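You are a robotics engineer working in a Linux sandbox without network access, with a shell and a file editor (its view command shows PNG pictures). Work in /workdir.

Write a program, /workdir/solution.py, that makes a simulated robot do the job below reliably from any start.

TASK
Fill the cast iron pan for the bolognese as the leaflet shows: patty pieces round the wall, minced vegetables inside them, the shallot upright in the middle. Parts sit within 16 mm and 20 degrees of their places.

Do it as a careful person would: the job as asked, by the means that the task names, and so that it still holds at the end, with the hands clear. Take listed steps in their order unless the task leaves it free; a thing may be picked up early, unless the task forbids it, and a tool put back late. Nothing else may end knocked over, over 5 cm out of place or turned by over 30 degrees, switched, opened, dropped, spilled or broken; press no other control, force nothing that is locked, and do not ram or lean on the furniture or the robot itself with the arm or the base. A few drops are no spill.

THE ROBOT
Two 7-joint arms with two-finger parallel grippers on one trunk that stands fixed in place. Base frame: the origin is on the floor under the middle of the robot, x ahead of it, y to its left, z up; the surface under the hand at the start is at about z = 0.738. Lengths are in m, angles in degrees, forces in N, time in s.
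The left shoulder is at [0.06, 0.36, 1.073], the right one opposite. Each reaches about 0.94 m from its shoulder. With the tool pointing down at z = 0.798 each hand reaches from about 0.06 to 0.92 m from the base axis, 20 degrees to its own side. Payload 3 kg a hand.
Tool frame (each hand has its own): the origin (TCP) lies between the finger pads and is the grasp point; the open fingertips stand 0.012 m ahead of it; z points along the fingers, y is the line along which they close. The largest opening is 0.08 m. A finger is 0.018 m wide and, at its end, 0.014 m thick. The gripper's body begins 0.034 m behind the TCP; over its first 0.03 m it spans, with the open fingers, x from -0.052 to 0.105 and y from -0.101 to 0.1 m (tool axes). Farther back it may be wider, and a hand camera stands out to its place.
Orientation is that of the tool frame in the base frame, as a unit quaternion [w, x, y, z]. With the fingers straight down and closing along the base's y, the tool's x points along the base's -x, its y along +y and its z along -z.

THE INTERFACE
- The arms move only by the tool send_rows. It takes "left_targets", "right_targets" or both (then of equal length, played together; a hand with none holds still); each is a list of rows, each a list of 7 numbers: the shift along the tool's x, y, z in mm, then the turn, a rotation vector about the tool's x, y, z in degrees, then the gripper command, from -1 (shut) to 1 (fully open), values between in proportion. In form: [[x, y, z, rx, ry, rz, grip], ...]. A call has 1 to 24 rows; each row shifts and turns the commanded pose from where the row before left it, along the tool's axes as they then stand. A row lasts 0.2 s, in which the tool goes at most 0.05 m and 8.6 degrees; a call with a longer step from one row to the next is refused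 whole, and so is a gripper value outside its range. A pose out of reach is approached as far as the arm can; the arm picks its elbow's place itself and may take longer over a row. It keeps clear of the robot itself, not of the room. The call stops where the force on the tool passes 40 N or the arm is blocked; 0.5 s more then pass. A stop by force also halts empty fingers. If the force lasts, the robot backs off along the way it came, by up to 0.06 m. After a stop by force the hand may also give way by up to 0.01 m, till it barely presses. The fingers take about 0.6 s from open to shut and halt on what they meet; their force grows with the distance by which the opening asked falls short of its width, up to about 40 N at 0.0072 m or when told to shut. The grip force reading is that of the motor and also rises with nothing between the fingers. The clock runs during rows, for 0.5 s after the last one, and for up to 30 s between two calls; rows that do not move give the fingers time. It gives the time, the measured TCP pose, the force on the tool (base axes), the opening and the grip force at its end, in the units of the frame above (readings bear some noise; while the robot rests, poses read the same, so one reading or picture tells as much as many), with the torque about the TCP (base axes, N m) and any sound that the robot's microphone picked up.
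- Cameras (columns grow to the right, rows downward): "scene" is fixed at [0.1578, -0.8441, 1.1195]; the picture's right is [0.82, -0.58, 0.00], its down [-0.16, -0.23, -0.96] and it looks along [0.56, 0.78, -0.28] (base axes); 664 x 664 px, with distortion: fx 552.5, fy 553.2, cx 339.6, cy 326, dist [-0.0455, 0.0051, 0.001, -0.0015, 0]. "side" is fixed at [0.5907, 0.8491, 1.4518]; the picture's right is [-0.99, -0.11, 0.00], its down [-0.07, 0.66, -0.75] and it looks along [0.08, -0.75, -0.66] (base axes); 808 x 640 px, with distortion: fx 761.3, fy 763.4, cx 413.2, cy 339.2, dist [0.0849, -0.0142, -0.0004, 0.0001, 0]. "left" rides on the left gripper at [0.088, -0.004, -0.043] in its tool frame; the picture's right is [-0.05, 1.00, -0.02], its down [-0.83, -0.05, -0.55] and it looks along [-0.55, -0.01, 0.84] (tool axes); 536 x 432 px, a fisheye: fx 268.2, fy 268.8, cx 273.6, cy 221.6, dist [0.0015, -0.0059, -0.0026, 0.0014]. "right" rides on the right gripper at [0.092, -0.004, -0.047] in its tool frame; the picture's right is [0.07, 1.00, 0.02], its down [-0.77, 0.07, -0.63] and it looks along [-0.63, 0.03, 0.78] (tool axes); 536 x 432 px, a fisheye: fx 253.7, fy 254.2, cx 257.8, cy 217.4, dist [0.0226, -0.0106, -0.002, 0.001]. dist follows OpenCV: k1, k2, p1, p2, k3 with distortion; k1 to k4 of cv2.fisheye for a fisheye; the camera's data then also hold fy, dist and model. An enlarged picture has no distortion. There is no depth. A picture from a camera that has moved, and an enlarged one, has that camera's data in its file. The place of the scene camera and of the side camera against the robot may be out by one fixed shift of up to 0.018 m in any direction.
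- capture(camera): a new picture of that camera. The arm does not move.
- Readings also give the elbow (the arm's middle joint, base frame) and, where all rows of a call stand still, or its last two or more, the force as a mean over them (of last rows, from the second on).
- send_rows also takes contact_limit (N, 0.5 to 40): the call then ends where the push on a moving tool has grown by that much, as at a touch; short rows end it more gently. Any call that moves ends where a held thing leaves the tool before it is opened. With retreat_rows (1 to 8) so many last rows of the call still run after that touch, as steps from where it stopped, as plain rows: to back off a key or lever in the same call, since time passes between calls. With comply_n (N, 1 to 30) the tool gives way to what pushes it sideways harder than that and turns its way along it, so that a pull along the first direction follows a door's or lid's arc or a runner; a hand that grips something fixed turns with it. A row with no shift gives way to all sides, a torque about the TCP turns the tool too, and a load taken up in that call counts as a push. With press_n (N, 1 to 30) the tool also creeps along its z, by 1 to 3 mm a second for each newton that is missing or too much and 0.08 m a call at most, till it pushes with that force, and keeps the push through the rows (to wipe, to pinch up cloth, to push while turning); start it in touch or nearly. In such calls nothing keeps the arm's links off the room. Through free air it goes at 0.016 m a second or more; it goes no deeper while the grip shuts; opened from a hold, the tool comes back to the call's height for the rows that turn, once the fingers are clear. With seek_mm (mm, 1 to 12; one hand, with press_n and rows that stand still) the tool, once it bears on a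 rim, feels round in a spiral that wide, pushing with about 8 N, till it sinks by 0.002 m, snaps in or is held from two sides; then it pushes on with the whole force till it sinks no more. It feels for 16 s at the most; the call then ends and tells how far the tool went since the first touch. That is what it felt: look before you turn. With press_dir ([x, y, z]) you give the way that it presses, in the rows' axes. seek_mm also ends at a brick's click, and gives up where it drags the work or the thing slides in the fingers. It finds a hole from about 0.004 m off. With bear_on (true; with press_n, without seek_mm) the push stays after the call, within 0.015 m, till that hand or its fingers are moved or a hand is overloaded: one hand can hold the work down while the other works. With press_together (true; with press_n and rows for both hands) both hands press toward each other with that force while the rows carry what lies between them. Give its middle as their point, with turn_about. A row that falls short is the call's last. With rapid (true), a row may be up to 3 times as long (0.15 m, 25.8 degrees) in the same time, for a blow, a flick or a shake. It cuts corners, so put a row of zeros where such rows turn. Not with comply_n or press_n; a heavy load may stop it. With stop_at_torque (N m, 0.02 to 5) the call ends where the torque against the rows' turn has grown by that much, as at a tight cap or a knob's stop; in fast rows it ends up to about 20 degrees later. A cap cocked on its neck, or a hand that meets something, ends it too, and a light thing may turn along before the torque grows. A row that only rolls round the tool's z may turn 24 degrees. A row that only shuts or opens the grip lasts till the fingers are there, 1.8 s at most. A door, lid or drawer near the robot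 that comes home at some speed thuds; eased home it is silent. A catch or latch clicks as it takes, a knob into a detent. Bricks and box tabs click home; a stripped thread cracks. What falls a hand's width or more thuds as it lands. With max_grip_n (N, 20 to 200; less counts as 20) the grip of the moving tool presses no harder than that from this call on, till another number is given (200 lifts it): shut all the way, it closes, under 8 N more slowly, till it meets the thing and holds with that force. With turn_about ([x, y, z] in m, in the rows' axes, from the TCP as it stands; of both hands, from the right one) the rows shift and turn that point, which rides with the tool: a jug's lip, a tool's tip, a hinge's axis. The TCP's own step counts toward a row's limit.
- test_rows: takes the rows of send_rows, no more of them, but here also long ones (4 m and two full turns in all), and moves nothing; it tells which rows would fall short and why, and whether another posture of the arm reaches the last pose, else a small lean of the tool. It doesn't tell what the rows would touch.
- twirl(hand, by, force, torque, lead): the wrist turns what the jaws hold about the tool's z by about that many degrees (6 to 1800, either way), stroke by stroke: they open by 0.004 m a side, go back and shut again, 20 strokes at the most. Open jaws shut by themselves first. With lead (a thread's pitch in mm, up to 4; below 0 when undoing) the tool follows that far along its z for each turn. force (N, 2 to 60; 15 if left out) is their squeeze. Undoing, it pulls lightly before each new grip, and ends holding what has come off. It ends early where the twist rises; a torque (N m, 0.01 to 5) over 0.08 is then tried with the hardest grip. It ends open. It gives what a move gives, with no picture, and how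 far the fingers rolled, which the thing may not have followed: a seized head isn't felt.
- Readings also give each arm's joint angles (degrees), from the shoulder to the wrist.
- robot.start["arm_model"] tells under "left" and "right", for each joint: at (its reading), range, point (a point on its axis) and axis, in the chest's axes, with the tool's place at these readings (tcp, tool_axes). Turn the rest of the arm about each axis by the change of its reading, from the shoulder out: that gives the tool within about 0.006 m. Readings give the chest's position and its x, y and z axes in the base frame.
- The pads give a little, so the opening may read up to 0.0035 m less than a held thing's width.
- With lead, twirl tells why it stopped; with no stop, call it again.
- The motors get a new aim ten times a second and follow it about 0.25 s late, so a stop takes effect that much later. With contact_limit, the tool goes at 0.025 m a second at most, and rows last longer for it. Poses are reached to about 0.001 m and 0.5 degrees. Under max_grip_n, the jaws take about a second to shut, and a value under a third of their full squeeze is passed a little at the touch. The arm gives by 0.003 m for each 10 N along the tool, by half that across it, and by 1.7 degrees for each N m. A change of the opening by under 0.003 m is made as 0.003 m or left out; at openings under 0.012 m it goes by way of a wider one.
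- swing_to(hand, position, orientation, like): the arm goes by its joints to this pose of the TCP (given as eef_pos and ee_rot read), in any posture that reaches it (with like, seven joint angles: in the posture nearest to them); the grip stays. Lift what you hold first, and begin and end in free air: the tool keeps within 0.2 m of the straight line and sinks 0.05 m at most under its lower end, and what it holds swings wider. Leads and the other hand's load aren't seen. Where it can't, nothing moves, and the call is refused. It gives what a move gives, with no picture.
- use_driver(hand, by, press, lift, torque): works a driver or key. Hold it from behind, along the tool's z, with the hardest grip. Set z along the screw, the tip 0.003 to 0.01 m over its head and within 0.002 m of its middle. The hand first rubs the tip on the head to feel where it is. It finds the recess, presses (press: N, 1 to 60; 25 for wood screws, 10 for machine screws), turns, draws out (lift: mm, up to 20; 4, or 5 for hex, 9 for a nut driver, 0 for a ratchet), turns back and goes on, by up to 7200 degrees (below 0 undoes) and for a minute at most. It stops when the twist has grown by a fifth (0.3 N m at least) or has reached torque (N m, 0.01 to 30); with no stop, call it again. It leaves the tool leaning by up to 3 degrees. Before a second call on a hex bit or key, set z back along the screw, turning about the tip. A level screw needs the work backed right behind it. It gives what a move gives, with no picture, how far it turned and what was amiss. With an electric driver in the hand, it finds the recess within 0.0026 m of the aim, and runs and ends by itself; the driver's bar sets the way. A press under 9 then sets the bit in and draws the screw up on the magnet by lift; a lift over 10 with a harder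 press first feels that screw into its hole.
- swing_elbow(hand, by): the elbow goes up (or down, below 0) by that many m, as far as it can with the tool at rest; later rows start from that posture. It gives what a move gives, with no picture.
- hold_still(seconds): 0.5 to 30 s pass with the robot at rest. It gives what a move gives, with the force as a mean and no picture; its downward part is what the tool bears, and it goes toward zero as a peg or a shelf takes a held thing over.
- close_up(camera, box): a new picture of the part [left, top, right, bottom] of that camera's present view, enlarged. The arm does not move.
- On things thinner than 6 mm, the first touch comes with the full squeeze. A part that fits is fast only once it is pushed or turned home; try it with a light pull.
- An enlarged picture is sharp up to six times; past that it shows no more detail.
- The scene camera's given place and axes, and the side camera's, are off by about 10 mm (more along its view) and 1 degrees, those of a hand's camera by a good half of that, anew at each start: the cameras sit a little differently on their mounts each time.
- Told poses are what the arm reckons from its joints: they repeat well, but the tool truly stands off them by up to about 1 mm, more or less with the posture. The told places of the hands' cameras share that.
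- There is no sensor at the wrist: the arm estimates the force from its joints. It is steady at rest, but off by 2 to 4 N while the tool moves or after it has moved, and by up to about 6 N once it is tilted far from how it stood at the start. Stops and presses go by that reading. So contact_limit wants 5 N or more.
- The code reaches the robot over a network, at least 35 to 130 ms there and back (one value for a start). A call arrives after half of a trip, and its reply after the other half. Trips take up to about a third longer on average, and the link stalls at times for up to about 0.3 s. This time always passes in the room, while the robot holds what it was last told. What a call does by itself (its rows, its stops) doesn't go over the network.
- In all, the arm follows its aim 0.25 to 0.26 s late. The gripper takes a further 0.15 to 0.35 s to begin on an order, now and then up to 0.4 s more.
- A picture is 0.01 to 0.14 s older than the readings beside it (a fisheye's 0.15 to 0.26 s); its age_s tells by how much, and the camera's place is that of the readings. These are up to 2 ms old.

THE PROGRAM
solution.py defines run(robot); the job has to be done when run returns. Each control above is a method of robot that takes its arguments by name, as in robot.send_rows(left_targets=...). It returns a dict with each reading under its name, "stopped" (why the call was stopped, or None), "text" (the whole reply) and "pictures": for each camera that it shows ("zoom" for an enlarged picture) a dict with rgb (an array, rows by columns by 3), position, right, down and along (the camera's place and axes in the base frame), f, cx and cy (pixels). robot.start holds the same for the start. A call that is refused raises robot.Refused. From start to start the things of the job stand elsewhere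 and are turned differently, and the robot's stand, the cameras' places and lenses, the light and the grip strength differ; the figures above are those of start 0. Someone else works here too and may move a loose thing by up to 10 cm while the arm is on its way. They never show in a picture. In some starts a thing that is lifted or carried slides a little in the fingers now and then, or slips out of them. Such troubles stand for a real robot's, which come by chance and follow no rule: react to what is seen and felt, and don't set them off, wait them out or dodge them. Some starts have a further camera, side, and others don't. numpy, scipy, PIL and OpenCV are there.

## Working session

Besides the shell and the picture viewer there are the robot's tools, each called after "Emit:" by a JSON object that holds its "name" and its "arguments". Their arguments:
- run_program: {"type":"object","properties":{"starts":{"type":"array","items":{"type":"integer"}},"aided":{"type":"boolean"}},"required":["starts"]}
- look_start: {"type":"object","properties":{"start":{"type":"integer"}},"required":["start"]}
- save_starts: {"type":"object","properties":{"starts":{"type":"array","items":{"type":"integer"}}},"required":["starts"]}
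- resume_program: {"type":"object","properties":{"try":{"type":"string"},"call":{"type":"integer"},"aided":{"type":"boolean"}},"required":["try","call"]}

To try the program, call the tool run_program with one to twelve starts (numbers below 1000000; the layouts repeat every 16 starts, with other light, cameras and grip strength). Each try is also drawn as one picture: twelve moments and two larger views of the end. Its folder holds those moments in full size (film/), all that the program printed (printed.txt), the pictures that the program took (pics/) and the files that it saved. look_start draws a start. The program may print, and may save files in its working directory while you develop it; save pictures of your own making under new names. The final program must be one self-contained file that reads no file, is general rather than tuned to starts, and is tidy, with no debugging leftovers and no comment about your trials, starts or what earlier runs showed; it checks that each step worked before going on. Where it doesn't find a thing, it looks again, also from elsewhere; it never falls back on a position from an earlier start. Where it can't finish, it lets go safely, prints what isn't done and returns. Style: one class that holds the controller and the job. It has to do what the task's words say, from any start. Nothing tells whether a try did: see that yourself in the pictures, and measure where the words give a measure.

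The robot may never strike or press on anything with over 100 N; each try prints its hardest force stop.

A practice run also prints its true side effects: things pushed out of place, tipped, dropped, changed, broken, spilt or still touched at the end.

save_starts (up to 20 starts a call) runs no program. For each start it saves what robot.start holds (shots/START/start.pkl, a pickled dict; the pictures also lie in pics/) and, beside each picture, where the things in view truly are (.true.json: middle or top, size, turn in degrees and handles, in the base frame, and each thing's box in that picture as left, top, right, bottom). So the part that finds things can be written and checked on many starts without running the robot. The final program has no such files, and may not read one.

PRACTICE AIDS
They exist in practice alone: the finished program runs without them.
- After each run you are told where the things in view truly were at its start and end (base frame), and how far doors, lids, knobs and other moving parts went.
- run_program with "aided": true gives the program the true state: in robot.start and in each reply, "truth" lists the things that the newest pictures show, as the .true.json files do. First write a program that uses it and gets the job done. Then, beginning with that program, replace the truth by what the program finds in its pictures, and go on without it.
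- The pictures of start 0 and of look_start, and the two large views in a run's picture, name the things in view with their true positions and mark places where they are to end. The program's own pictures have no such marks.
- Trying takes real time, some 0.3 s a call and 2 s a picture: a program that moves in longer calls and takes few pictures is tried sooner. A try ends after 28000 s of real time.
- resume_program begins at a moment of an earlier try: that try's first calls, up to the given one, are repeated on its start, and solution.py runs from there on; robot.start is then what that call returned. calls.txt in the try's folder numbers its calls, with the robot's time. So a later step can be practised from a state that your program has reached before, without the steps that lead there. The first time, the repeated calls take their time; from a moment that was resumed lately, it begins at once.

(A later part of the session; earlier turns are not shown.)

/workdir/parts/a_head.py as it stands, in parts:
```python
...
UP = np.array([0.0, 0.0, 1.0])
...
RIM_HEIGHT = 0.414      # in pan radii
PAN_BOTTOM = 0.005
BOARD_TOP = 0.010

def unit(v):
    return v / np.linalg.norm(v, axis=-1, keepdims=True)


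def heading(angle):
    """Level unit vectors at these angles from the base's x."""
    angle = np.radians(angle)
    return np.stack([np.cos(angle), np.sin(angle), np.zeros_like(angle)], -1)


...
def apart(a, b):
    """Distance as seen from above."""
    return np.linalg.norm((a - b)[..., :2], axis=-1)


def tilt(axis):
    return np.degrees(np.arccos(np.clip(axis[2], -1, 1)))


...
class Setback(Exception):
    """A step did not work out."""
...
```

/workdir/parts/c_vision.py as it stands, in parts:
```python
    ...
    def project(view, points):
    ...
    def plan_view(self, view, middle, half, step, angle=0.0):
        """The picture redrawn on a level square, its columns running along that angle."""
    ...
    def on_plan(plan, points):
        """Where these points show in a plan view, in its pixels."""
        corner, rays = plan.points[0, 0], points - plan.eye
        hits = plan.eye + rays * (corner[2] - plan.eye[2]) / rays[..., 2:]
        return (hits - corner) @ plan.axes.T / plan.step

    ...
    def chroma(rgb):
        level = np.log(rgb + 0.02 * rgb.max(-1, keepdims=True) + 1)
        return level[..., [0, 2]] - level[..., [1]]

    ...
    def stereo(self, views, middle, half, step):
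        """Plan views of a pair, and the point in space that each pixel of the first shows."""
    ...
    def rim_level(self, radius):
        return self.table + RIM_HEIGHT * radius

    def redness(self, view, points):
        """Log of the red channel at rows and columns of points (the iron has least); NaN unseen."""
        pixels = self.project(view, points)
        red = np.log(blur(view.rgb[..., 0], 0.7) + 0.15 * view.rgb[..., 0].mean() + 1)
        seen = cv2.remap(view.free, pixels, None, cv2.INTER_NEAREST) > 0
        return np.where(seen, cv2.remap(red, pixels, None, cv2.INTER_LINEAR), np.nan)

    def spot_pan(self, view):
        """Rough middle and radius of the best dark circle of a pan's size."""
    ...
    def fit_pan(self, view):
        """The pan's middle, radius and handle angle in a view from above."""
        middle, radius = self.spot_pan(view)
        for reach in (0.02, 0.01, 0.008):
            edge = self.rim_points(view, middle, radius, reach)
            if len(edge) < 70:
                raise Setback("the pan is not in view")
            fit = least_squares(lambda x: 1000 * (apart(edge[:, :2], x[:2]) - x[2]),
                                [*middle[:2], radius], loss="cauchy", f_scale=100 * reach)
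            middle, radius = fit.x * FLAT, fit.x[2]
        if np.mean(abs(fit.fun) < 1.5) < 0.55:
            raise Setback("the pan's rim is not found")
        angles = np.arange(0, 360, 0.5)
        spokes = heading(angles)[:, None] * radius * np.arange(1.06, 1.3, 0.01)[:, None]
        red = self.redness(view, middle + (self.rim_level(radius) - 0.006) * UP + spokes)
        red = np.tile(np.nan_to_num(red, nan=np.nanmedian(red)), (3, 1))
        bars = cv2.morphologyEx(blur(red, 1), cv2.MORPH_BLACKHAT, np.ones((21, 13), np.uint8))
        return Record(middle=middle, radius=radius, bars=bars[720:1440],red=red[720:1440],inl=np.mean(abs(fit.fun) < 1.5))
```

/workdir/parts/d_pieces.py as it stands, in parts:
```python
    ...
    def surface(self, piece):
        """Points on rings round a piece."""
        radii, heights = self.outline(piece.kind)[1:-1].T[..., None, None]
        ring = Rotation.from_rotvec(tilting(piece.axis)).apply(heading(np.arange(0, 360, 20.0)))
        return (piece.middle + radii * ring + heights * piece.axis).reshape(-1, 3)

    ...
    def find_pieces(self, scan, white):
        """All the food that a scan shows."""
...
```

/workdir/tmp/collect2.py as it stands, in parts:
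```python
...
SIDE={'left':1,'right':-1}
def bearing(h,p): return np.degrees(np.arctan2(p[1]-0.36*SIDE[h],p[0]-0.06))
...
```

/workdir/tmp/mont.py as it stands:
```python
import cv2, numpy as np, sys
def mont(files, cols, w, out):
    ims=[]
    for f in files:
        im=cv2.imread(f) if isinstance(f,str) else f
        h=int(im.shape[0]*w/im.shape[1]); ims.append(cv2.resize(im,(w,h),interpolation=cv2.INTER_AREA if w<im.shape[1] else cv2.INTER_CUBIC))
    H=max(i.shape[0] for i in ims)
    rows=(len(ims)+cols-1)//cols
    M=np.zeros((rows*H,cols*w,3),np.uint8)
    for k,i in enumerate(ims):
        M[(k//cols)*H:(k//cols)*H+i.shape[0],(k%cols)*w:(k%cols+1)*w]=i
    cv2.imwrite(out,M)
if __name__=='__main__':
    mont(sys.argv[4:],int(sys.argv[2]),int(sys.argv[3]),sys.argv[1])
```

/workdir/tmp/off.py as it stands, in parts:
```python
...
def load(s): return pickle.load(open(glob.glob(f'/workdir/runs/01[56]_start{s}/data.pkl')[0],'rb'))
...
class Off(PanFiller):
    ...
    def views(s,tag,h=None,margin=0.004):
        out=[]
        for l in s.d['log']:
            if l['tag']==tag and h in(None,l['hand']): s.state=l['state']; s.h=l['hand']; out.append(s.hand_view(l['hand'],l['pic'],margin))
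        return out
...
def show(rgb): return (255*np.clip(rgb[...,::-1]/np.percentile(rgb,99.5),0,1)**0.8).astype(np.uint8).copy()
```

View /workdir/tmp/a.png

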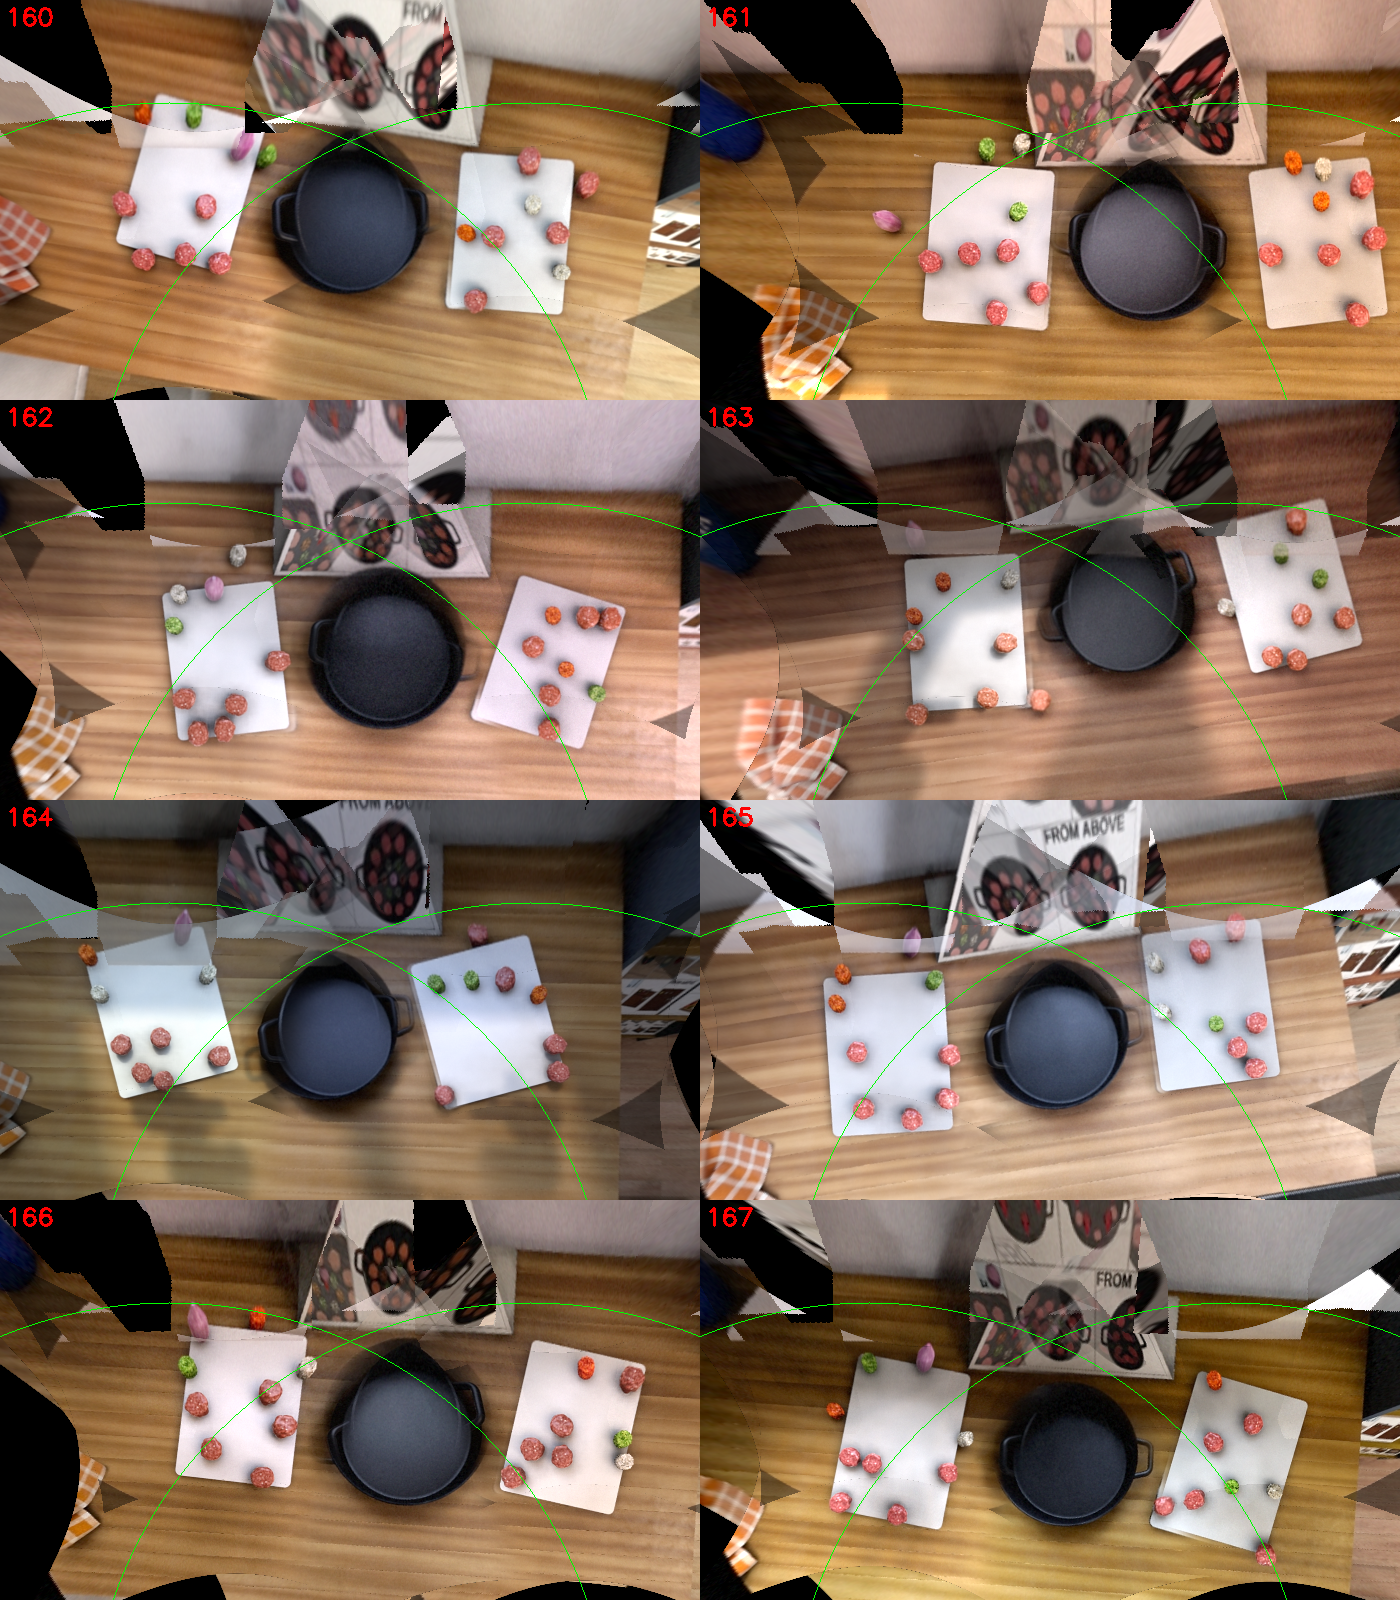

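View /workdir/tmp/b.png

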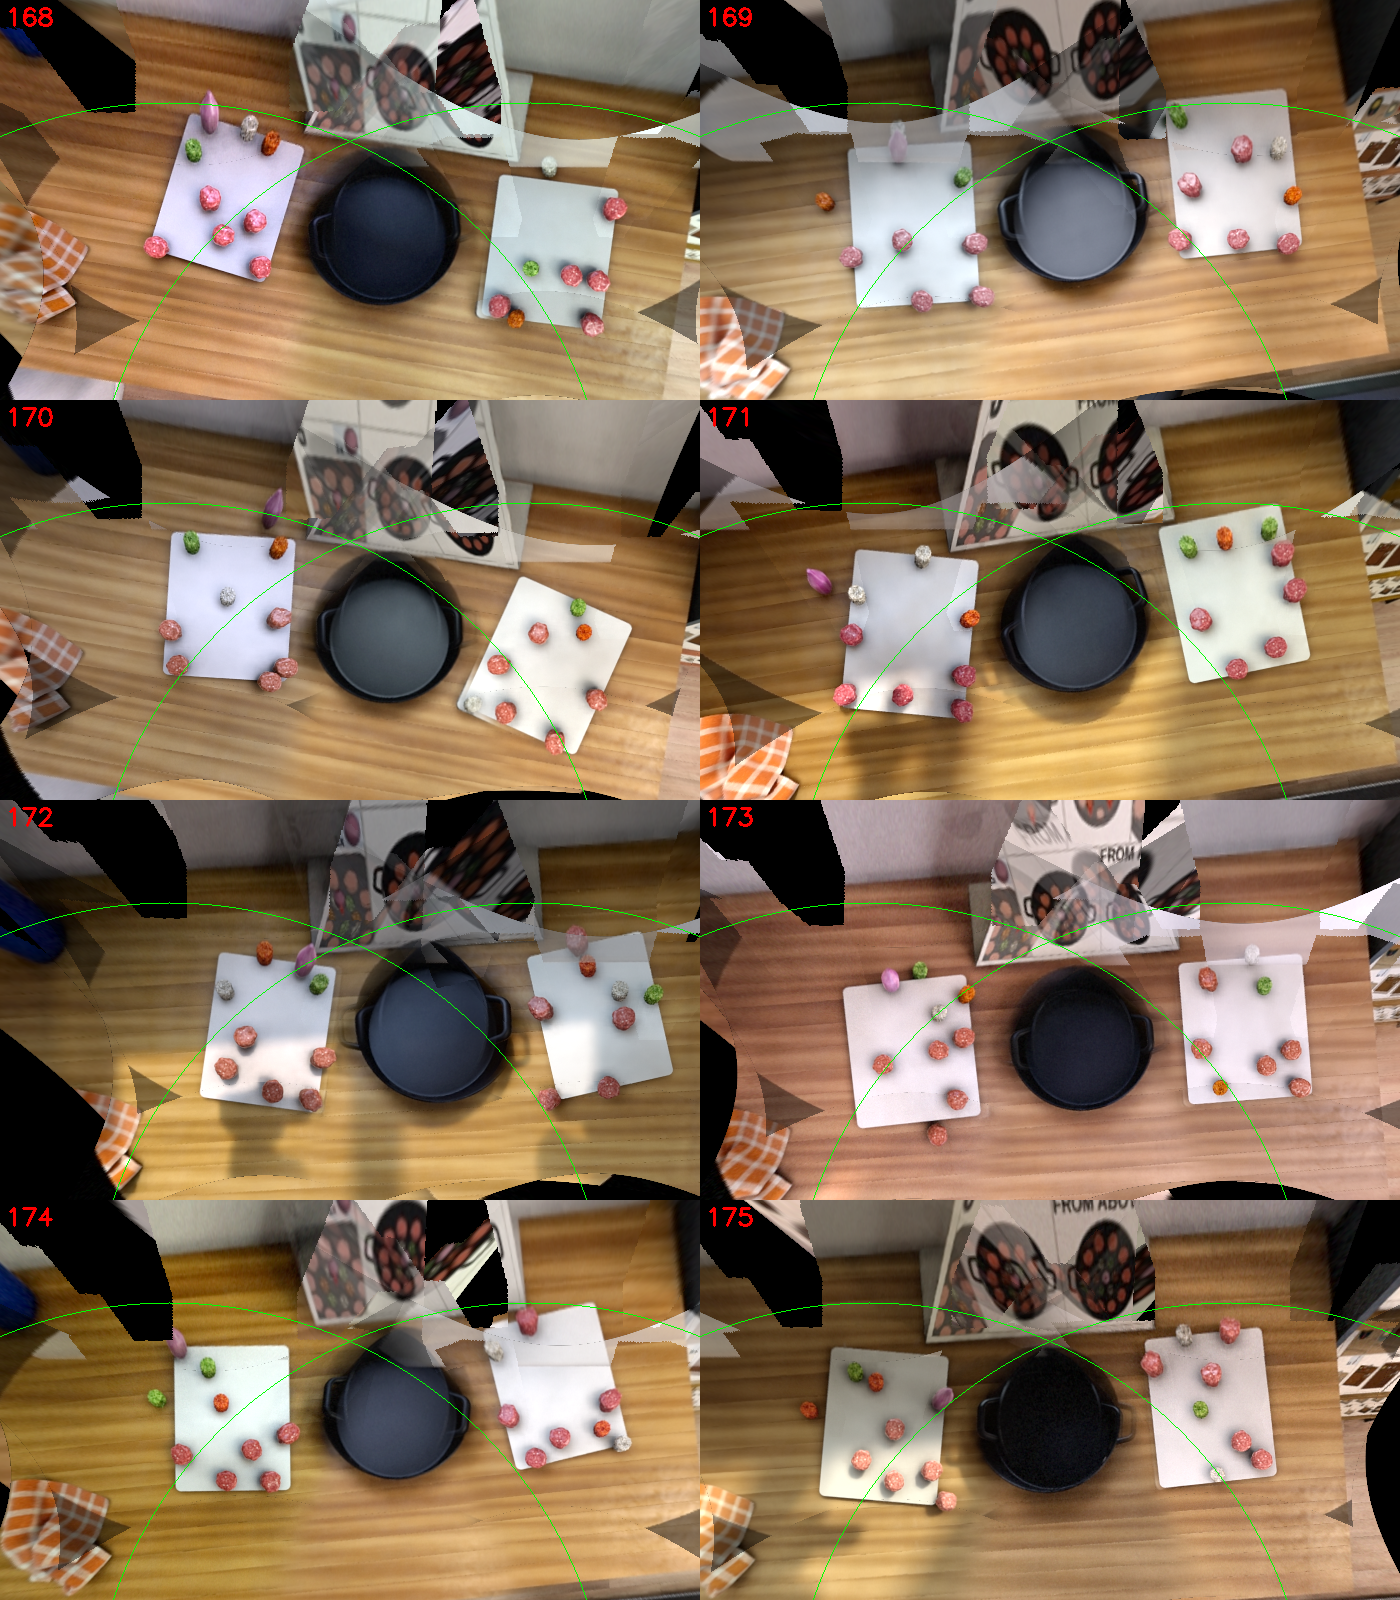

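```bash
cd /workdir; python3 - <<'E'
s=open('parts/c_vision.py').read()
i=s.index("        angles = np.arange(0, 360, 0.5)\n        spokes = heading(angles)[:, None]")
s=s[:i]+'''        radius += RIM_BEVEL
        return Record(middle=middle, radius=radius, angle=self.handle_angle(view, middle, radius))

    def handle_angle(self, view, middle, radius):
        """Bearing of the right handle: where two dark loops stand opposite each other."""
        angles = np.arange(-180, 180, 0.5)
        outward, across = heading(angles)[:, None], heading(angles + 90)[:, None]
        middle = middle + (self.rim_level(radius) - 0.006) * UP

        def along_loop(growth):
            legs = [(out, side * (0.23 + growth)) for out in (1.07, 1.1, 1.13) for side in (-1, 1)]
            bar = [(1.19 + growth, side) for side in np.linspace(-0.16, 0.16, 9)]
            out, side = radius * np.array(legs + bar).T[..., None]
            return self.redness(view, middle + out * outward + side * across)

        contrast = np.minimum(along_loop(-0.08), along_loop(0.08)) - along_loop(0)
        score = np.clip(np.nan_to_num(contrast), -0.2, 0.5).mean(1).reshape(2, -1).sum(0)
        return angles[gaussian_filter(score, 2, mode="wrap").argmax()]
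'''
open('parts/c_vision.py','w').write(s)
s=open('parts/a_head.py').read()
s=s.replace("PAN_BOTTOM = 0.005\n","RIM_BEVEL = 0.0017\nPAN_BOTTOM = 0.005\n")
open('parts/a_head.py','w').write(s)
E
cd tmp; cat > t7.py <<'E'
from off import *
for n in range(160,176):
    o=Off(n); out=[]
    for v in o.views('lookout')+o.views('pan'):
        try: p=o.fit_pan(v); out.append(f"{((p.middle-o.pan.middle)*1000)[:2].round(1)} {(p.radius-o.pan.radius)*1000:.1f} {p.angle-o.pan.angle:.1f}")
        except Setback as e: out.append(str(e)+str(((o.spot_pan(v)[0]-o.pan.middle)*1000)[:2].round()))
    print(n,' | '.join(out))
E
python3 t7.py
```

```text
160 [ 0.1 -1. ] -0.7 -0.5 | [-1.2 -1.9] -0.9 0.0 | [-0.8 -1. ] -0.2 0.0
161 [0.6 1.8] 0.1 0.0 | [0.8 1.1] 0.6 0.0 | [2.2 0.1] -0.9 0.0
162 [-1.3 -0.6] -0.5 0.0 | [-0.4 -0.2] -0.1 0.0 | [-0.6 -0. ] 0.3 0.0
163 [-1.8 -0.1] -0.8 0.5 | [-0.1 -0.2] -0.0 0.5 | [-0.1 -0.5] -0.9 0.5
164 [-1.4 -1.1] 0.3 -0.5 | [-1.1 -0.4] 0.6 -0.5 | [-0.6  0.3] 0.7 0.0
165 [-1.4 -1. ] -0.7 0.5 | [-0.2  0.5] 0.0 0.5 | [-1.  -0.4] -0.7 0.5
166 [-0.5 -1.2] 0.3 -1.0 | [ 0.1 -0.9] 0.8 -0.5 | [-0.5 -0.5] 0.9 -1.0
167 [2.2 0. ] -0.1 -0.5 | [2.4 0.7] -0.1 -0.5 | [2.3 0.8] -0.1 -0.5
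168 [-1.6 -0.6] 0.2 -1.0 | [-1.2 -0.3] 0.4 -0.5 | [-1.3 -0.3] 0.3 -0.5
169 [-3.1 -1.1] 0.1 0.5 | [-2.5 -0.9] 0.2 0.0 | [0.3 0. ] -0.4 0.0
170 [-3.9 -1.1] -0.5 0.5 | [-2.3 -1. ] -0.0 0.5 | [-2.9 -0.7] 0.3 0.5
171 [ 0.8 -0.7] 0.6 0.5 | [ 0.3 -0.7] 0.8 0.0 | [ 0.3 -0.3] 0.7 0.0
172 [-0.5 -1. ] 0.8 -0.5 | [-0.3 -0. ] 0.8 -0.5 | [-0.4  0.4] 1.1 0.0
173 [-1.2 -2.2] -0.4 0.5 | [-0.4 -1.2] -0.2 0.5 | [-0.5 -0.9] 0.3 0.0
174 [-0.3 -1.4] 0.1 0.0 | [-1.1 -1.8] -0.1 0.0 | [ 0.1 -1. ] 0.3 0.0
175 [ 0.6 -1.7] -1.0 -1.0 | [-1.  -1.7] -1.4 0.5 | [ 0.7 -0.9] -0.7 0.5
```

```bash
cd /workdir; cat >> parts/c_vision.py <<'E'

    def fit_leaflet(self, views):
        """The slanting card behind the pan: the middle of its foot, its axes and half width."""
        middle = self.pan.middle + (0.28, 0, self.table + 0.06)
        scan = self.stereo(views, middle, 0.36, 0.0015)
        points = scan.points[scan.sure]
        points = points[(abs(points[:, 2] - self.table - 0.1) < 0.085)
                        & (apart(points, self.pan.middle) > self.pan.radius + 0.01)
                        & (apart(points, middle) < 0.32)]
        if len(points) < 500:
            raise Setback("the leaflet is not in view")
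        triples = points[np.random.default_rng(0).integers(len(points), size=(3, 400))]
        normals = unit(np.cross(triples[1] - triples[0], triples[2] - triples[0]) + 1e-12)
        close = abs(points @ normals.T - (triples[0] * normals).sum(1)) < 0.004
        card = points[close[:, np.argmax(close.sum(0) * (abs(abs(normals[:, 2]) - 0.6) < 0.3))]]
        normal = np.linalg.svd(card - card.mean(0), full_matrices=False)[2][2]
        normal *= np.sign(normal[2])
        across = unit(np.cross(normal, UP))
        slope = np.cross(across, normal)
        ends = np.percentile((card - card.mean(0)) @ across, (0.2, 99.8))
        foot = card.mean(0) + ends.mean() * across
        foot -= slope * (foot[2] - self.table) / slope[2]
        return Record(foot=foot, axes=np.array([across, slope, normal]), half=np.ptp(ends) / 2,card=card,points=points)
E
cd tmp; cat > t9.py <<'E'
from off import *
ims=[]
for n in range(172,176):
    o=Off(n); vs=o.views('leafraw'); t=time.time(); L=o.fit_leaflet(vs)
    print(n,time.time()-t,(L.foot-o.pan.middle)@heading(np.array([o.pan.angle+90,o.pan.angle+180])).T*1000,o.pan.radius,bearing(L.axes[0])-180-o.pan.angle,tilt(L.axes[2]),L.half,len(L.card),len(L.points),((L.card-L.foot)@L.axes[1]).max())
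    v=vs[0]; im=show(v.rgb)
    for p in o.project(v,L.card[::15]): im[int(p[1]),int(p[0])]=(0,255,0)
    for a,b in [(a,b) for a in np.linspace(-1,1,40) for b in(0,1)]+[(a,b) for b in np.linspace(0,1,40) for a in(-1,1)]:
        cv2.circle(im,tuple(int(x) for x in o.project(v,L.foot+a*L.half*L.axes[0]+b*0.255*L.axes[1])),1,(0,0,255))
    ims.append(im)
mont(ims,2,640,'m.png')
E
python3 t9.py
```

```text
172 0.6149578094482422 [179.9   10.66] 0.148 -1.101159745756945 60.06714200930303 0.25544595398044934 53394 70675 0.21526845912495352
173 0.31096434593200684 [189.8  -11.57] 0.134 -0.3243665303172918 59.70902873386932 0.2127030493210698 58332 75463 0.21657041922910894
174 0.33928990364074707 [217.05 -29.48] 0.139 11.155767230994229 60.41766595043602 0.2355448554767873 56379 74710 0.2123266049927237
175 0.4070773124694824 [196.65  22.12] 0.1355 5.827395275223012 60.04226713323126 0.23823811807567827 56487 81183 0.21567077964752188
```

View /workdir/tmp/m.png

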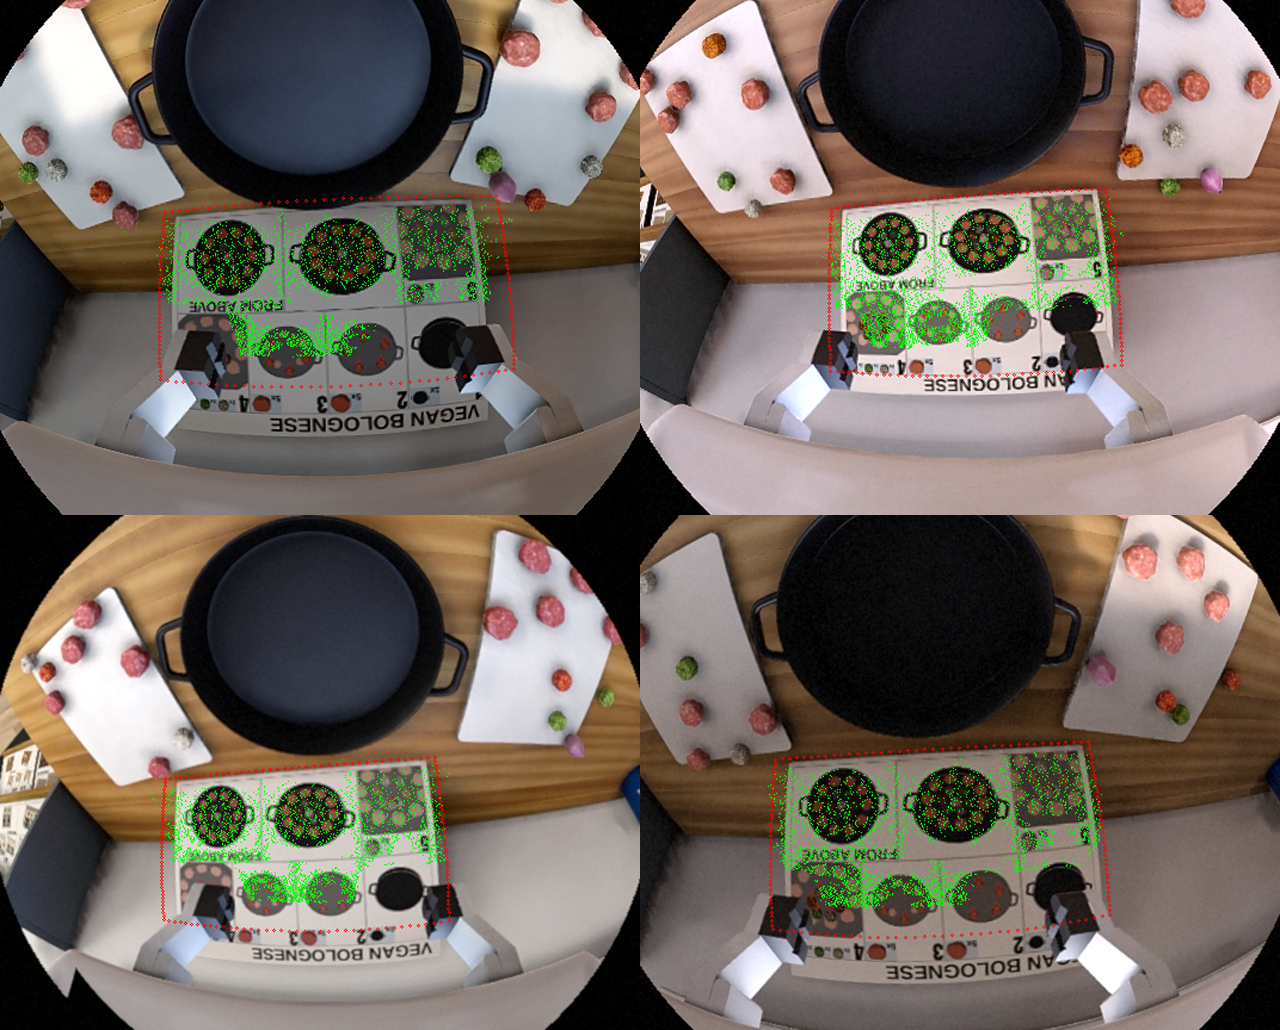

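```bash
cd /workdir; python3 - <<'E'
s=open('parts/c_vision.py').read()
i=s.index("        ends = np.percentile((card - card.mean(0)) @ across, (0.2, 99.8))")
s=s[:i]+'''        foot = card.mean(0) - slope * (card[:, 2].mean() - self.table) / slope[2]
        ends = []
        for outward in (across, -across):
            marks = np.percentile((card - foot) @ outward, 99) + np.arange(-0.04, 0.03, 0.001)
            grid = foot + marks[:, None, None] * outward + np.arange(0.01, 0.1, 0.002)[:, None] * slope
            rgb = cv2.remap(views[0].rgb, self.project(views[0], grid), None, cv2.INTER_LINEAR)
            warmth = np.median(self.chroma(rgb) @ (1, -1), axis=1)
            ends.append(foot + outward * marks[3 + np.argmax(warmth[6:] - warmth[:-6])])
        return Record(foot=np.mean(ends, 0), axes=np.array([across, slope, normal]),
                      half=apart(*ends) / 2)

    def white_of(self, views):
        """The colour that the white boards have in these views."""
        pixels = np.vstack([plan.rgb[plan.seen] for plan in views])
        pixels = pixels[pixels.sum(1) > np.median(pixels.sum(1))]
        blueness = self.chroma(pixels) @ (-1, 1)
        white = np.median(pixels[blueness > np.percentile(blueness, 70)], axis=0)
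        return white / white.mean()
'''
open('parts/c_vision.py','w').write(s)
E
cat > parts/e_room.py <<'E'

    # ---------------------------------------------------------------- clearances

    def off_leaflet(self, points):
        """About how far these points are from the leaflet and its stand."""
        card = self.leaflet
        across, _, ahead = np.moveaxis((points - card.foot) @ card.axes.T, -1, 0)
        above = points[..., 2] - self.table - 1.5 * card.half * card.axes[1, 2]
        gaps = np.stack([abs(across) - card.half, ahead, above])
        return np.linalg.norm(np.maximum(gaps, 0), axis=0) + np.minimum(gaps.max(0), 0)

    def fixed(self, points):
        """Which of these points belong to the pan's wall, its handles or the leaflet."""
        pan = self.pan
        local = abs((points - pan.middle) @ heading(pan.angle + np.array([0, 90])).T) / pan.radius
        wall = abs(np.linalg.norm(local, axis=-1) - 0.99) < 0.08
        handle = (abs(local[..., 0] - 1.15) < 0.17) & (local[..., 1] < 0.34)
        handle &= points[..., 2] > self.rim_level(pan.radius) - 0.018
        return wall | handle | (self.off_leaflet(points) < 0.008)
E
cd tmp; cat > t9.py <<'E'
from off import *
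ims=[]; LF={}
for n in range(160,176):
    o=Off(n); vs=o.views('leafraw') or o.views('leaf',margin=0.004)
    try: L=o.fit_leaflet(vs)
    except Exception as e: print(n,len(vs),repr(e)); continue
    LF[n]=vars(L)
    print(n,(L.foot-o.pan.middle)@heading(np.array([o.pan.angle+90,o.pan.angle+180])).T*1000,o.pan.radius,round(tilt(L.axes[2]),1),round(L.half,3),round(L.half/o.pan.radius,3))
    v=o.views('lookout')[0]; im=show(v.rgb)
    for a,b in [(a,b) for a in np.linspace(-1,1,40) for b in(0,1)]+[(a,b) for b in np.linspace(0,1,40) for a in(-1,1)]:
        cv2.circle(im,tuple(int(x) for x in o.project(v,L.foot+a*L.half*L.axes[0]+b*1.45*L.half*L.axes[1])),1,(0,0,255))
    ims.append(im[150:380,130:430])
mont(ims,4,300,'m.png'); pickle.dump(LF,open('leaf.pkl','wb'))
E
python3 t9.py
```

```text
160 1 IndexError('list index out of range')
161 1 IndexError('list index out of range')
162 1 IndexError('list index out of range')
163 1 IndexError('list index out of range')
164 1 IndexError('list index out of range')
165 1 IndexError('list index out of range')
166 1 IndexError('list index out of range')
167 1 IndexError('list index out of range')
168 1 IndexError('list index out of range')
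169 1 IndexError('list index out of range')
170 1 IndexError('list index out of range')
171 1 IndexError('list index out of range')
172 [179.66  -1.78] 0.148 60.1 0.224 1.512
173 [189.81  -9.85] 0.134 59.7 0.196 1.459
174 [216.1  -24.66] 0.139 60.4 0.216 1.553
175 [196.06  27.91] 0.1355 60.0 0.221 1.632
```

View /workdir/tmp/m.png

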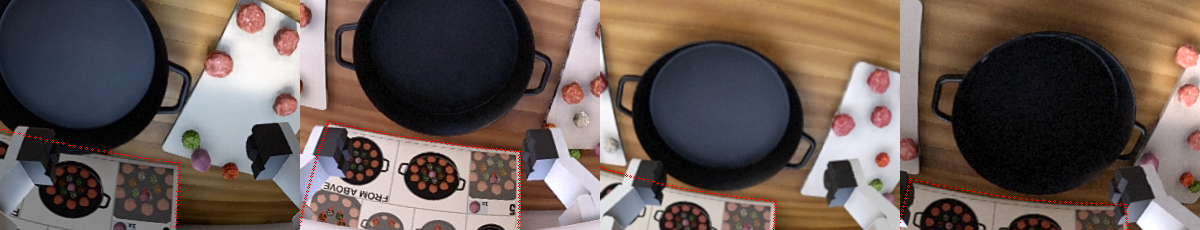

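```bash
cd /workdir/tmp; cat >> off.py <<'E'
CORN={160:(262,113,477,146),161:(335,164,567,163),162:(274,176,490,176),163:(305,130,515,112),164:(218,135,442,133),165:(238,161,447,132),166:(300,128,512,133),167:(268,170,475,178),168:(305,131,522,158),169:(240,130,468,122),170:(308,140,520,166),171:(250,150,474,122)}
def leaf(o,n):
    if n>171: o.leaflet=Record(**pickle.load(open('/workdir/tmp/leaf.pkl','rb'))[n]); return
    c=np.array(CORN[n]).reshape(2,2); P=np.c_[1.15-c[:,1]*0.002+0.012,0.7-c[:,0]*0.002,[o.table]*2]
    a=unit(P[0]-P[1]); back=np.cross(a,UP); sl=0.5*back+0.866*UP
    o.leaflet=Record(foot=P.mean(0),axes=np.array([a,sl,0.5*UP-0.866*back]),half=apart(*P)/2)
def scan_of(o,tag,X,half=0.09,step=0.0006):
    vs=o.views(tag)
    if not vs: return None
    vs=vs if len(vs)==2 else [vs[1],vs[4]]
    return o.stereo(vs,np.array([X[0],X[1],o.table+0.025]),half,step)
def whites(o):
    for h in SIDE:
        vs=o.views('cal',h); o.white[h]=o.white_of([o.plan_view(v,o.pan.middle+(0,0.34*SIDE[h],o.table+0.01),0.15,0.002) for v in vs[1:3]])
def draw(o,scan,ps):
    im=show(scan.plans[0].rgb)
    for p in ps:
        px=o.on_plan(scan.plans[0],o.surface(p)).astype(np.int32); cv2.polylines(im,[cv2.convexHull(px)],True,(255,0,0),1)
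        cv2.putText(im,f'{p.kind[:2]}{p.doubt:.1f}/{tilt(p.axis):.0f}',tuple(px.min(0).tolist()),0,0.45,(0,0,0),1)
    return im
E
cat > t10.py <<'E'
from off import *
from multiprocessing import Pool
cv2.setNumThreads(1)
def one(n):
    o=Off(n); leaf(o,n); whites(o); res=[]
    for tag in sorted({l['tag'] for l in o.d['log'] if l['tag'].startswith('close')}):
        i=int(tag[5:]); l=[l for l in o.d['log'] if l['tag']==tag]
        X=np.array(o.T[i]['centre']) if i<16 else np.mean([l[k]['state'][l[0]['hand']+'_eef_pos'] for k in(0,-1)],0)
        t=time.time(); sc=scan_of(o,tag,X); t1=time.time()-t; ps=o.find_pieces(sc,o.white[o.h]); t=time.time()-t
        p=min(ps,key=lambda p:apart(p.middle,X),default=None)
        if p is not None and apart(p.middle,X)>(0.02 if i<16 else 0.05): p=None
        res.append(dict(n=n,i=i,X=X,T=o.T[i] if i<16 else None,p=p and vars(p),t=t,t1=t1,im=draw(o,sc,ps),k=len(ps)))
    return res
if __name__=='__main__':
    with Pool(2) as P: R=sum(P.map(one,[int(a) for a in sys.argv[1:]] or range(160,176)),[])
    pickle.dump(R,open('res.pkl','wb'))
    print(R[0]['T'])
    for r in R:
        p=r['p']
        if len(R)<60: print(r['n'],r['i'],f"{r['t1']:.2f} {r['t']:.2f}",r['k'],*( [p['kind'],((p['middle']-r['X'])*1000).round(1),f"t{tilt(p['axis']):.0f} e{p['edge']:.2f} d{p['depth']:.2f} c{p['cover']:.2f} col{p['colour']:.2f} D{p['doubt']:.2f}"] if p else ['none']))
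    mont([r['im'] for r in R[:24]],6,250,'m.png')
E
OMP_NUM_THREADS=1 python3 t10.py 172 175
```

```text
{'name': 'patty piece', 'centre': [0.553, -0.395, 0.763], 'size': [0.042, 0.042, 0.024], 'yaw': 98.0, 'tilt': 19, 'foot_top_z': [0.744, 0.782]}
172 1 0.11 0.39 1 patty [-1.2 -0.   0.6] t23 e0.72 d0.61 c0.65 col0.00 D1.02
172 10 0.08 1.39 1 patty [-1.3 -0.7 -0.6] t3 e1.07 d0.63 c0.73 col0.00 D1.38
172 11 0.07 0.13 1 carrot [-0.4 -0.3  0.1] t4 e0.45 d0.51 c0.63 col0.00 D0.70
172 12 0.07 0.46 3 celery [-0.2 -0.2  0.4] t4 e0.30 d0.53 c0.55 col0.00 D0.57
172 13 0.07 1.18 1 onion [ 0.3 -0.6  0.1] t1 e2.01 d0.67 c0.67 col0.00 D2.35
172 14 0.07 1.16 1 carrot [-0.5 -1.4  0.8] t4 e0.66 d0.52 c0.61 col0.00 D0.92
172 15 0.07 1.16 1 celery [0.9 0.8 0.4] t4 e0.31 d0.64 c0.60 col0.00 D0.63
172 2 0.07 1.63 1 patty [-0.7 -1.4 -0.4] t3 e1.05 d0.64 c0.78 col0.00 D1.37
172 3 0.07 0.59 1 patty [ 0.3  2.  -0.2] t3 e1.06 d0.70 c0.55 col0.00 D1.41
172 4 0.07 0.14 1 patty [-1.2  2.  -0.3] t5 e1.32 d0.65 c0.53 col0.00 D1.65
172 5 0.07 1.03 1 patty [ 0.8 -1.  -0.9] t7 e0.88 d0.70 c0.49 col0.00 D1.23
172 6 0.07 1.42 2 patty [ 1.2  0.9 -0.3] t3 e0.94 d0.53 c0.67 col0.00 D1.20
172 7 0.07 0.37 1 patty [-0.1  0.1 -0.8] t6 e1.06 d1.03 c0.55 col0.00 D1.58
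172 8 0.08 1.45 1 patty [-1.2  1.6 -0.9] t3 e1.23 d0.55 c0.72 col0.00 D1.50
175 1 0.10 0.27 1 patty [-0.3 -1.8  0.8] t2 e1.03 d0.53 c0.67 col0.00 D1.29
175 10 0.08 0.83 1 patty [ 1.4  0.8 -0.1] t3 e0.74 d0.72 c0.73 col0.00 D1.10
175 11 0.07 0.21 2 carrot [-0.2  0.1 -1.7] t1 e0.29 d0.38 c0.71 col0.00 D0.48
175 12 0.07 0.31 1 celery [-0.2  1.2 -0.6] t2 e0.33 d0.34 c0.73 col0.00 D0.50
175 14 0.07 0.13 1 carrot [-0.9  1.5 -0.3] t2 e0.74 d0.49 c0.79 col0.00 D0.98
175 15 0.07 0.22 2 celery [-1.3  0.4 -1.9] t2 e0.28 d0.34 c0.66 col0.00 D0.45
175 16 0.07 0.18 1 shallot [  1.8  -0.7 -78.8] t3 e0.46 d1.25 c0.13 col0.00 D1.08
175 2 0.07 0.98 1 patty [-1.9  1.6 -0.9] t4 e1.23 d0.69 c0.75 col0.00 D1.58
175 3 0.07 0.14 1 patty [-0.9  1.  -0.1] t5 e0.89 d0.94 c0.59 col0.00 D1.37
175 4 0.07 0.48 1 patty [1.1 1.1 0.1] t5 e0.87 d0.71 c0.75 col0.00 D1.22
175 5 0.07 0.39 1 patty [-0.6  1.   0.2] t2 e0.89 d0.53 c0.39 col0.00 D1.53
175 6 0.07 0.14 1 patty [ 0.5  0.3 -0.9] t18 e0.52 d0.66 c0.83 col0.00 D0.84
175 8 0.07 1.06 1 patty [-0.6  1.3 -0.5] t4 e1.08 d0.53 c0.77 col0.00 D1.34
175 9 0.07 0.82 2 patty [-0.2  0.3 -0.1] t5 e0.84 d1.00 c0.43 col0.00 D1.44
```

View /workdir/tmp/m.png

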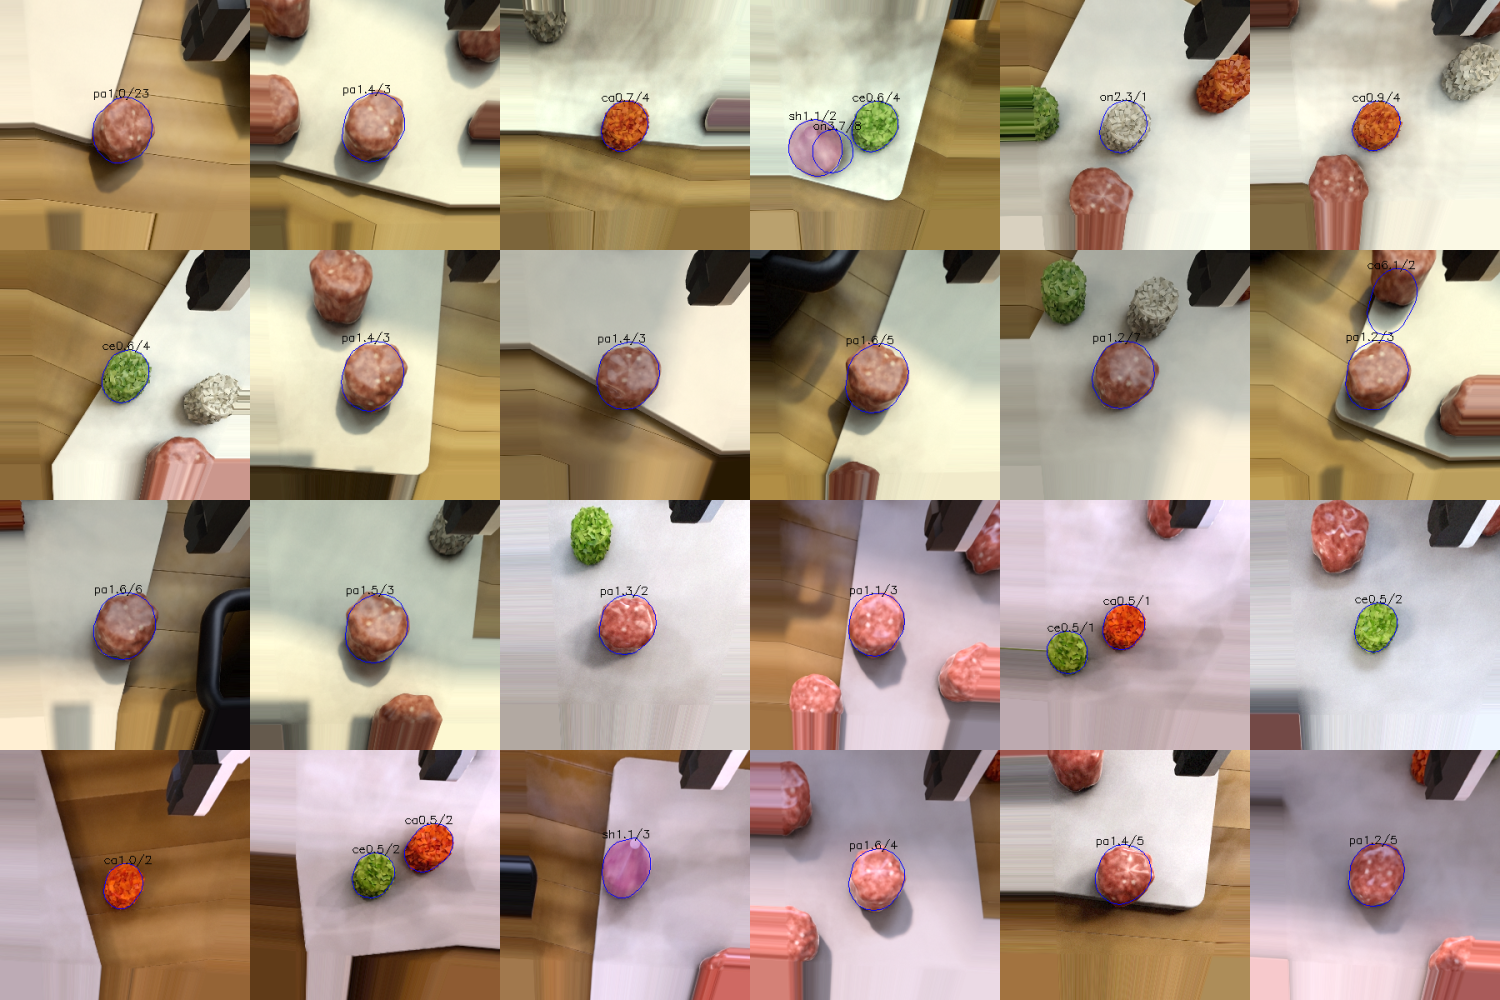

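```bash
cd /workdir/tmp; OMP_NUM_THREADS=1 python3 t10.py >/dev/null; cat > t11.py <<'E'
from off import *
R=pickle.load(open('res.pkl','rb'))
bad=[]
for k in ('patty','carrot','celery','onion','shallot'):
    rs=[r for r in R if (k in r['T']['name'] if r['T'] else k=='shallot')]
    ok=[r for r in rs if r['p'] and r['p']['kind']==k]; bad+=[r for r in rs if not(r['p'] and r['p']['kind']==k)]
    e=np.array([(r['p']['middle']-r['X'])*1000 for r in ok]); tl=np.array([tilt(r['p']['axis'])-(r['T'] or {}).get('tilt',0) for r in ok])
    q=lambda a:np.percentile(a,[0,50,90,100]).round(2)
    print(k,len(rs),len(ok),'xy',q(np.hypot(e[:,0],e[:,1])),'z',q(e[:,2]),'tilt',q(tl))
    print('   ',*[f"{a} {q([r['p'][a] for r in ok])}" for a in('edge','depth','cover','colour','doubt')], q([1000*r['p']['foot'] for r in ok]))
    bad+=[r for r,a,b in zip(ok,e,tl) if (k!='shallot' and np.linalg.norm(a[:2])>4) or abs(b)>12 or r['p']['doubt']>2.6]
print(len(bad),[(r['n'],r['i']) for r in bad],np.mean([r['t'] for r in R]))
mont([r['im'][60:260,50:250] for r in bad[:28]],7,200,'m.png')
E
python3 t11.py
```

```text
patty 18 18 xy [0.11 1.47 2.13 2.46] z [-0.94 -0.33  0.31  0.8 ] tilt [-5.1   3.44  5.51  7.32]
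    edge [0.52 0.98 1.23 1.32] depth [0.53 0.65 0.96 1.03] cover [0.39 0.67 0.78 0.83] colour [0. 0. 0. 0.] doubt [0.84 1.37 1.58 1.65] [-1.17  8.07  9.22 10.11]
carrot 4 4 xy [0.25 1.01 1.72 1.8 ] z [-1.67 -0.07  0.56  0.75] tilt [1.24 2.92 4.01 4.15]
    edge [0.29 0.55 0.71 0.74] depth [0.38 0.5  0.52 0.52] cover [0.61 0.67 0.76 0.79] colour [0. 0. 0. 0.] doubt [0.48 0.81 0.96 0.98] [-0.87  7.94  8.7   8.91]
celery 4 4 xy [0.34 1.16 1.33 1.4 ] z [-1.86 -0.12  0.37  0.37] tilt [1.52 2.93 3.92 3.99]
    edge [0.28 0.3  0.32 0.33] depth [0.34 0.43 0.61 0.64] cover [0.55 0.63 0.71 0.73] colour [0. 0. 0. 0.] doubt [0.45 0.53 0.61 0.63] [7.86 8.29 9.44 9.78]
onion 1 1 xy [0.62 0.62 0.62 0.62] z [0.14 0.14 0.14 0.14] tilt [1.36 1.36 1.36 1.36]
    edge [2.01 2.01 2.01 2.01] depth [0.67 0.67 0.67 0.67] cover [0.67 0.67 0.67 0.67] colour [0. 0. 0. 0.] doubt [2.35 2.35 2.35 2.35] [8.22 8.22 8.22 8.22]
shallot 1 1 xy [1.99 1.99 1.99 1.99] z [-78.82 -78.82 -78.82 -78.82] tilt [3.13 3.13 3.13 3.13]
    edge [0.46 0.46 0.46 0.46] depth [1.25 1.25 1.25 1.25] cover [0.13 0.13 0.13 0.13] colour [0. 0. 0. 0.] doubt [1.08 1.08 1.08 1.08] [6.15 6.15 6.15 6.15]
0 [] 0.6665874208722796multiprocessing.pool.RemoteTraceback: 
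"""
Traceback (most recent call last):
  File "/workdir/tmp/t10.py", line 9, in one
    t=time.time(); sc=scan_of(o,tag,X); t1=time.time()-t; ps=o.find_pieces(sc,o.white[o.h]); t=time.time()-t
                      ~~~~~~~^^^^^^^^^
  File "/workdir/tmp/off.py", line 32, in scan_of
    vs=vs if len(vs)==2 else [vs[1],vs[4]]
                                    ~~^^^
IndexError: list index out of range
"""

The above exception was the direct cause of the following exception:

Traceback (most recent call last):
  File "/workdir/tmp/t10.py", line 15, in <module>
    with Pool(2) as P: R=sum(P.map(one,[int(a) for a in sys.argv[1:]] or range(160,176)),[])
                             ~~~~~^^^^^^^^^^^^^^^^^^^^^^^^^^^^^^^^^^^^^^^^^^^^^^^^^^^^^^
IndexError: list index out of range
Traceback (most recent call last):
  File "/workdir/tmp/t11.py", line 13, in <module>
    mont([r['im'][60:260,50:250] for r in bad[:28]],7,200,'m.png')
    ~~~~^^^^^^^^^^^^^^^^^^^^^^^^^^^^^^^^^^^^^^^^^^^^^^^^^^^^^^^^^^
  File "/workdir/tmp/mont.py", line 7, in mont
    H=max(i.shape[0] for i in ims)
ValueError: max() iterable argument is empty
```

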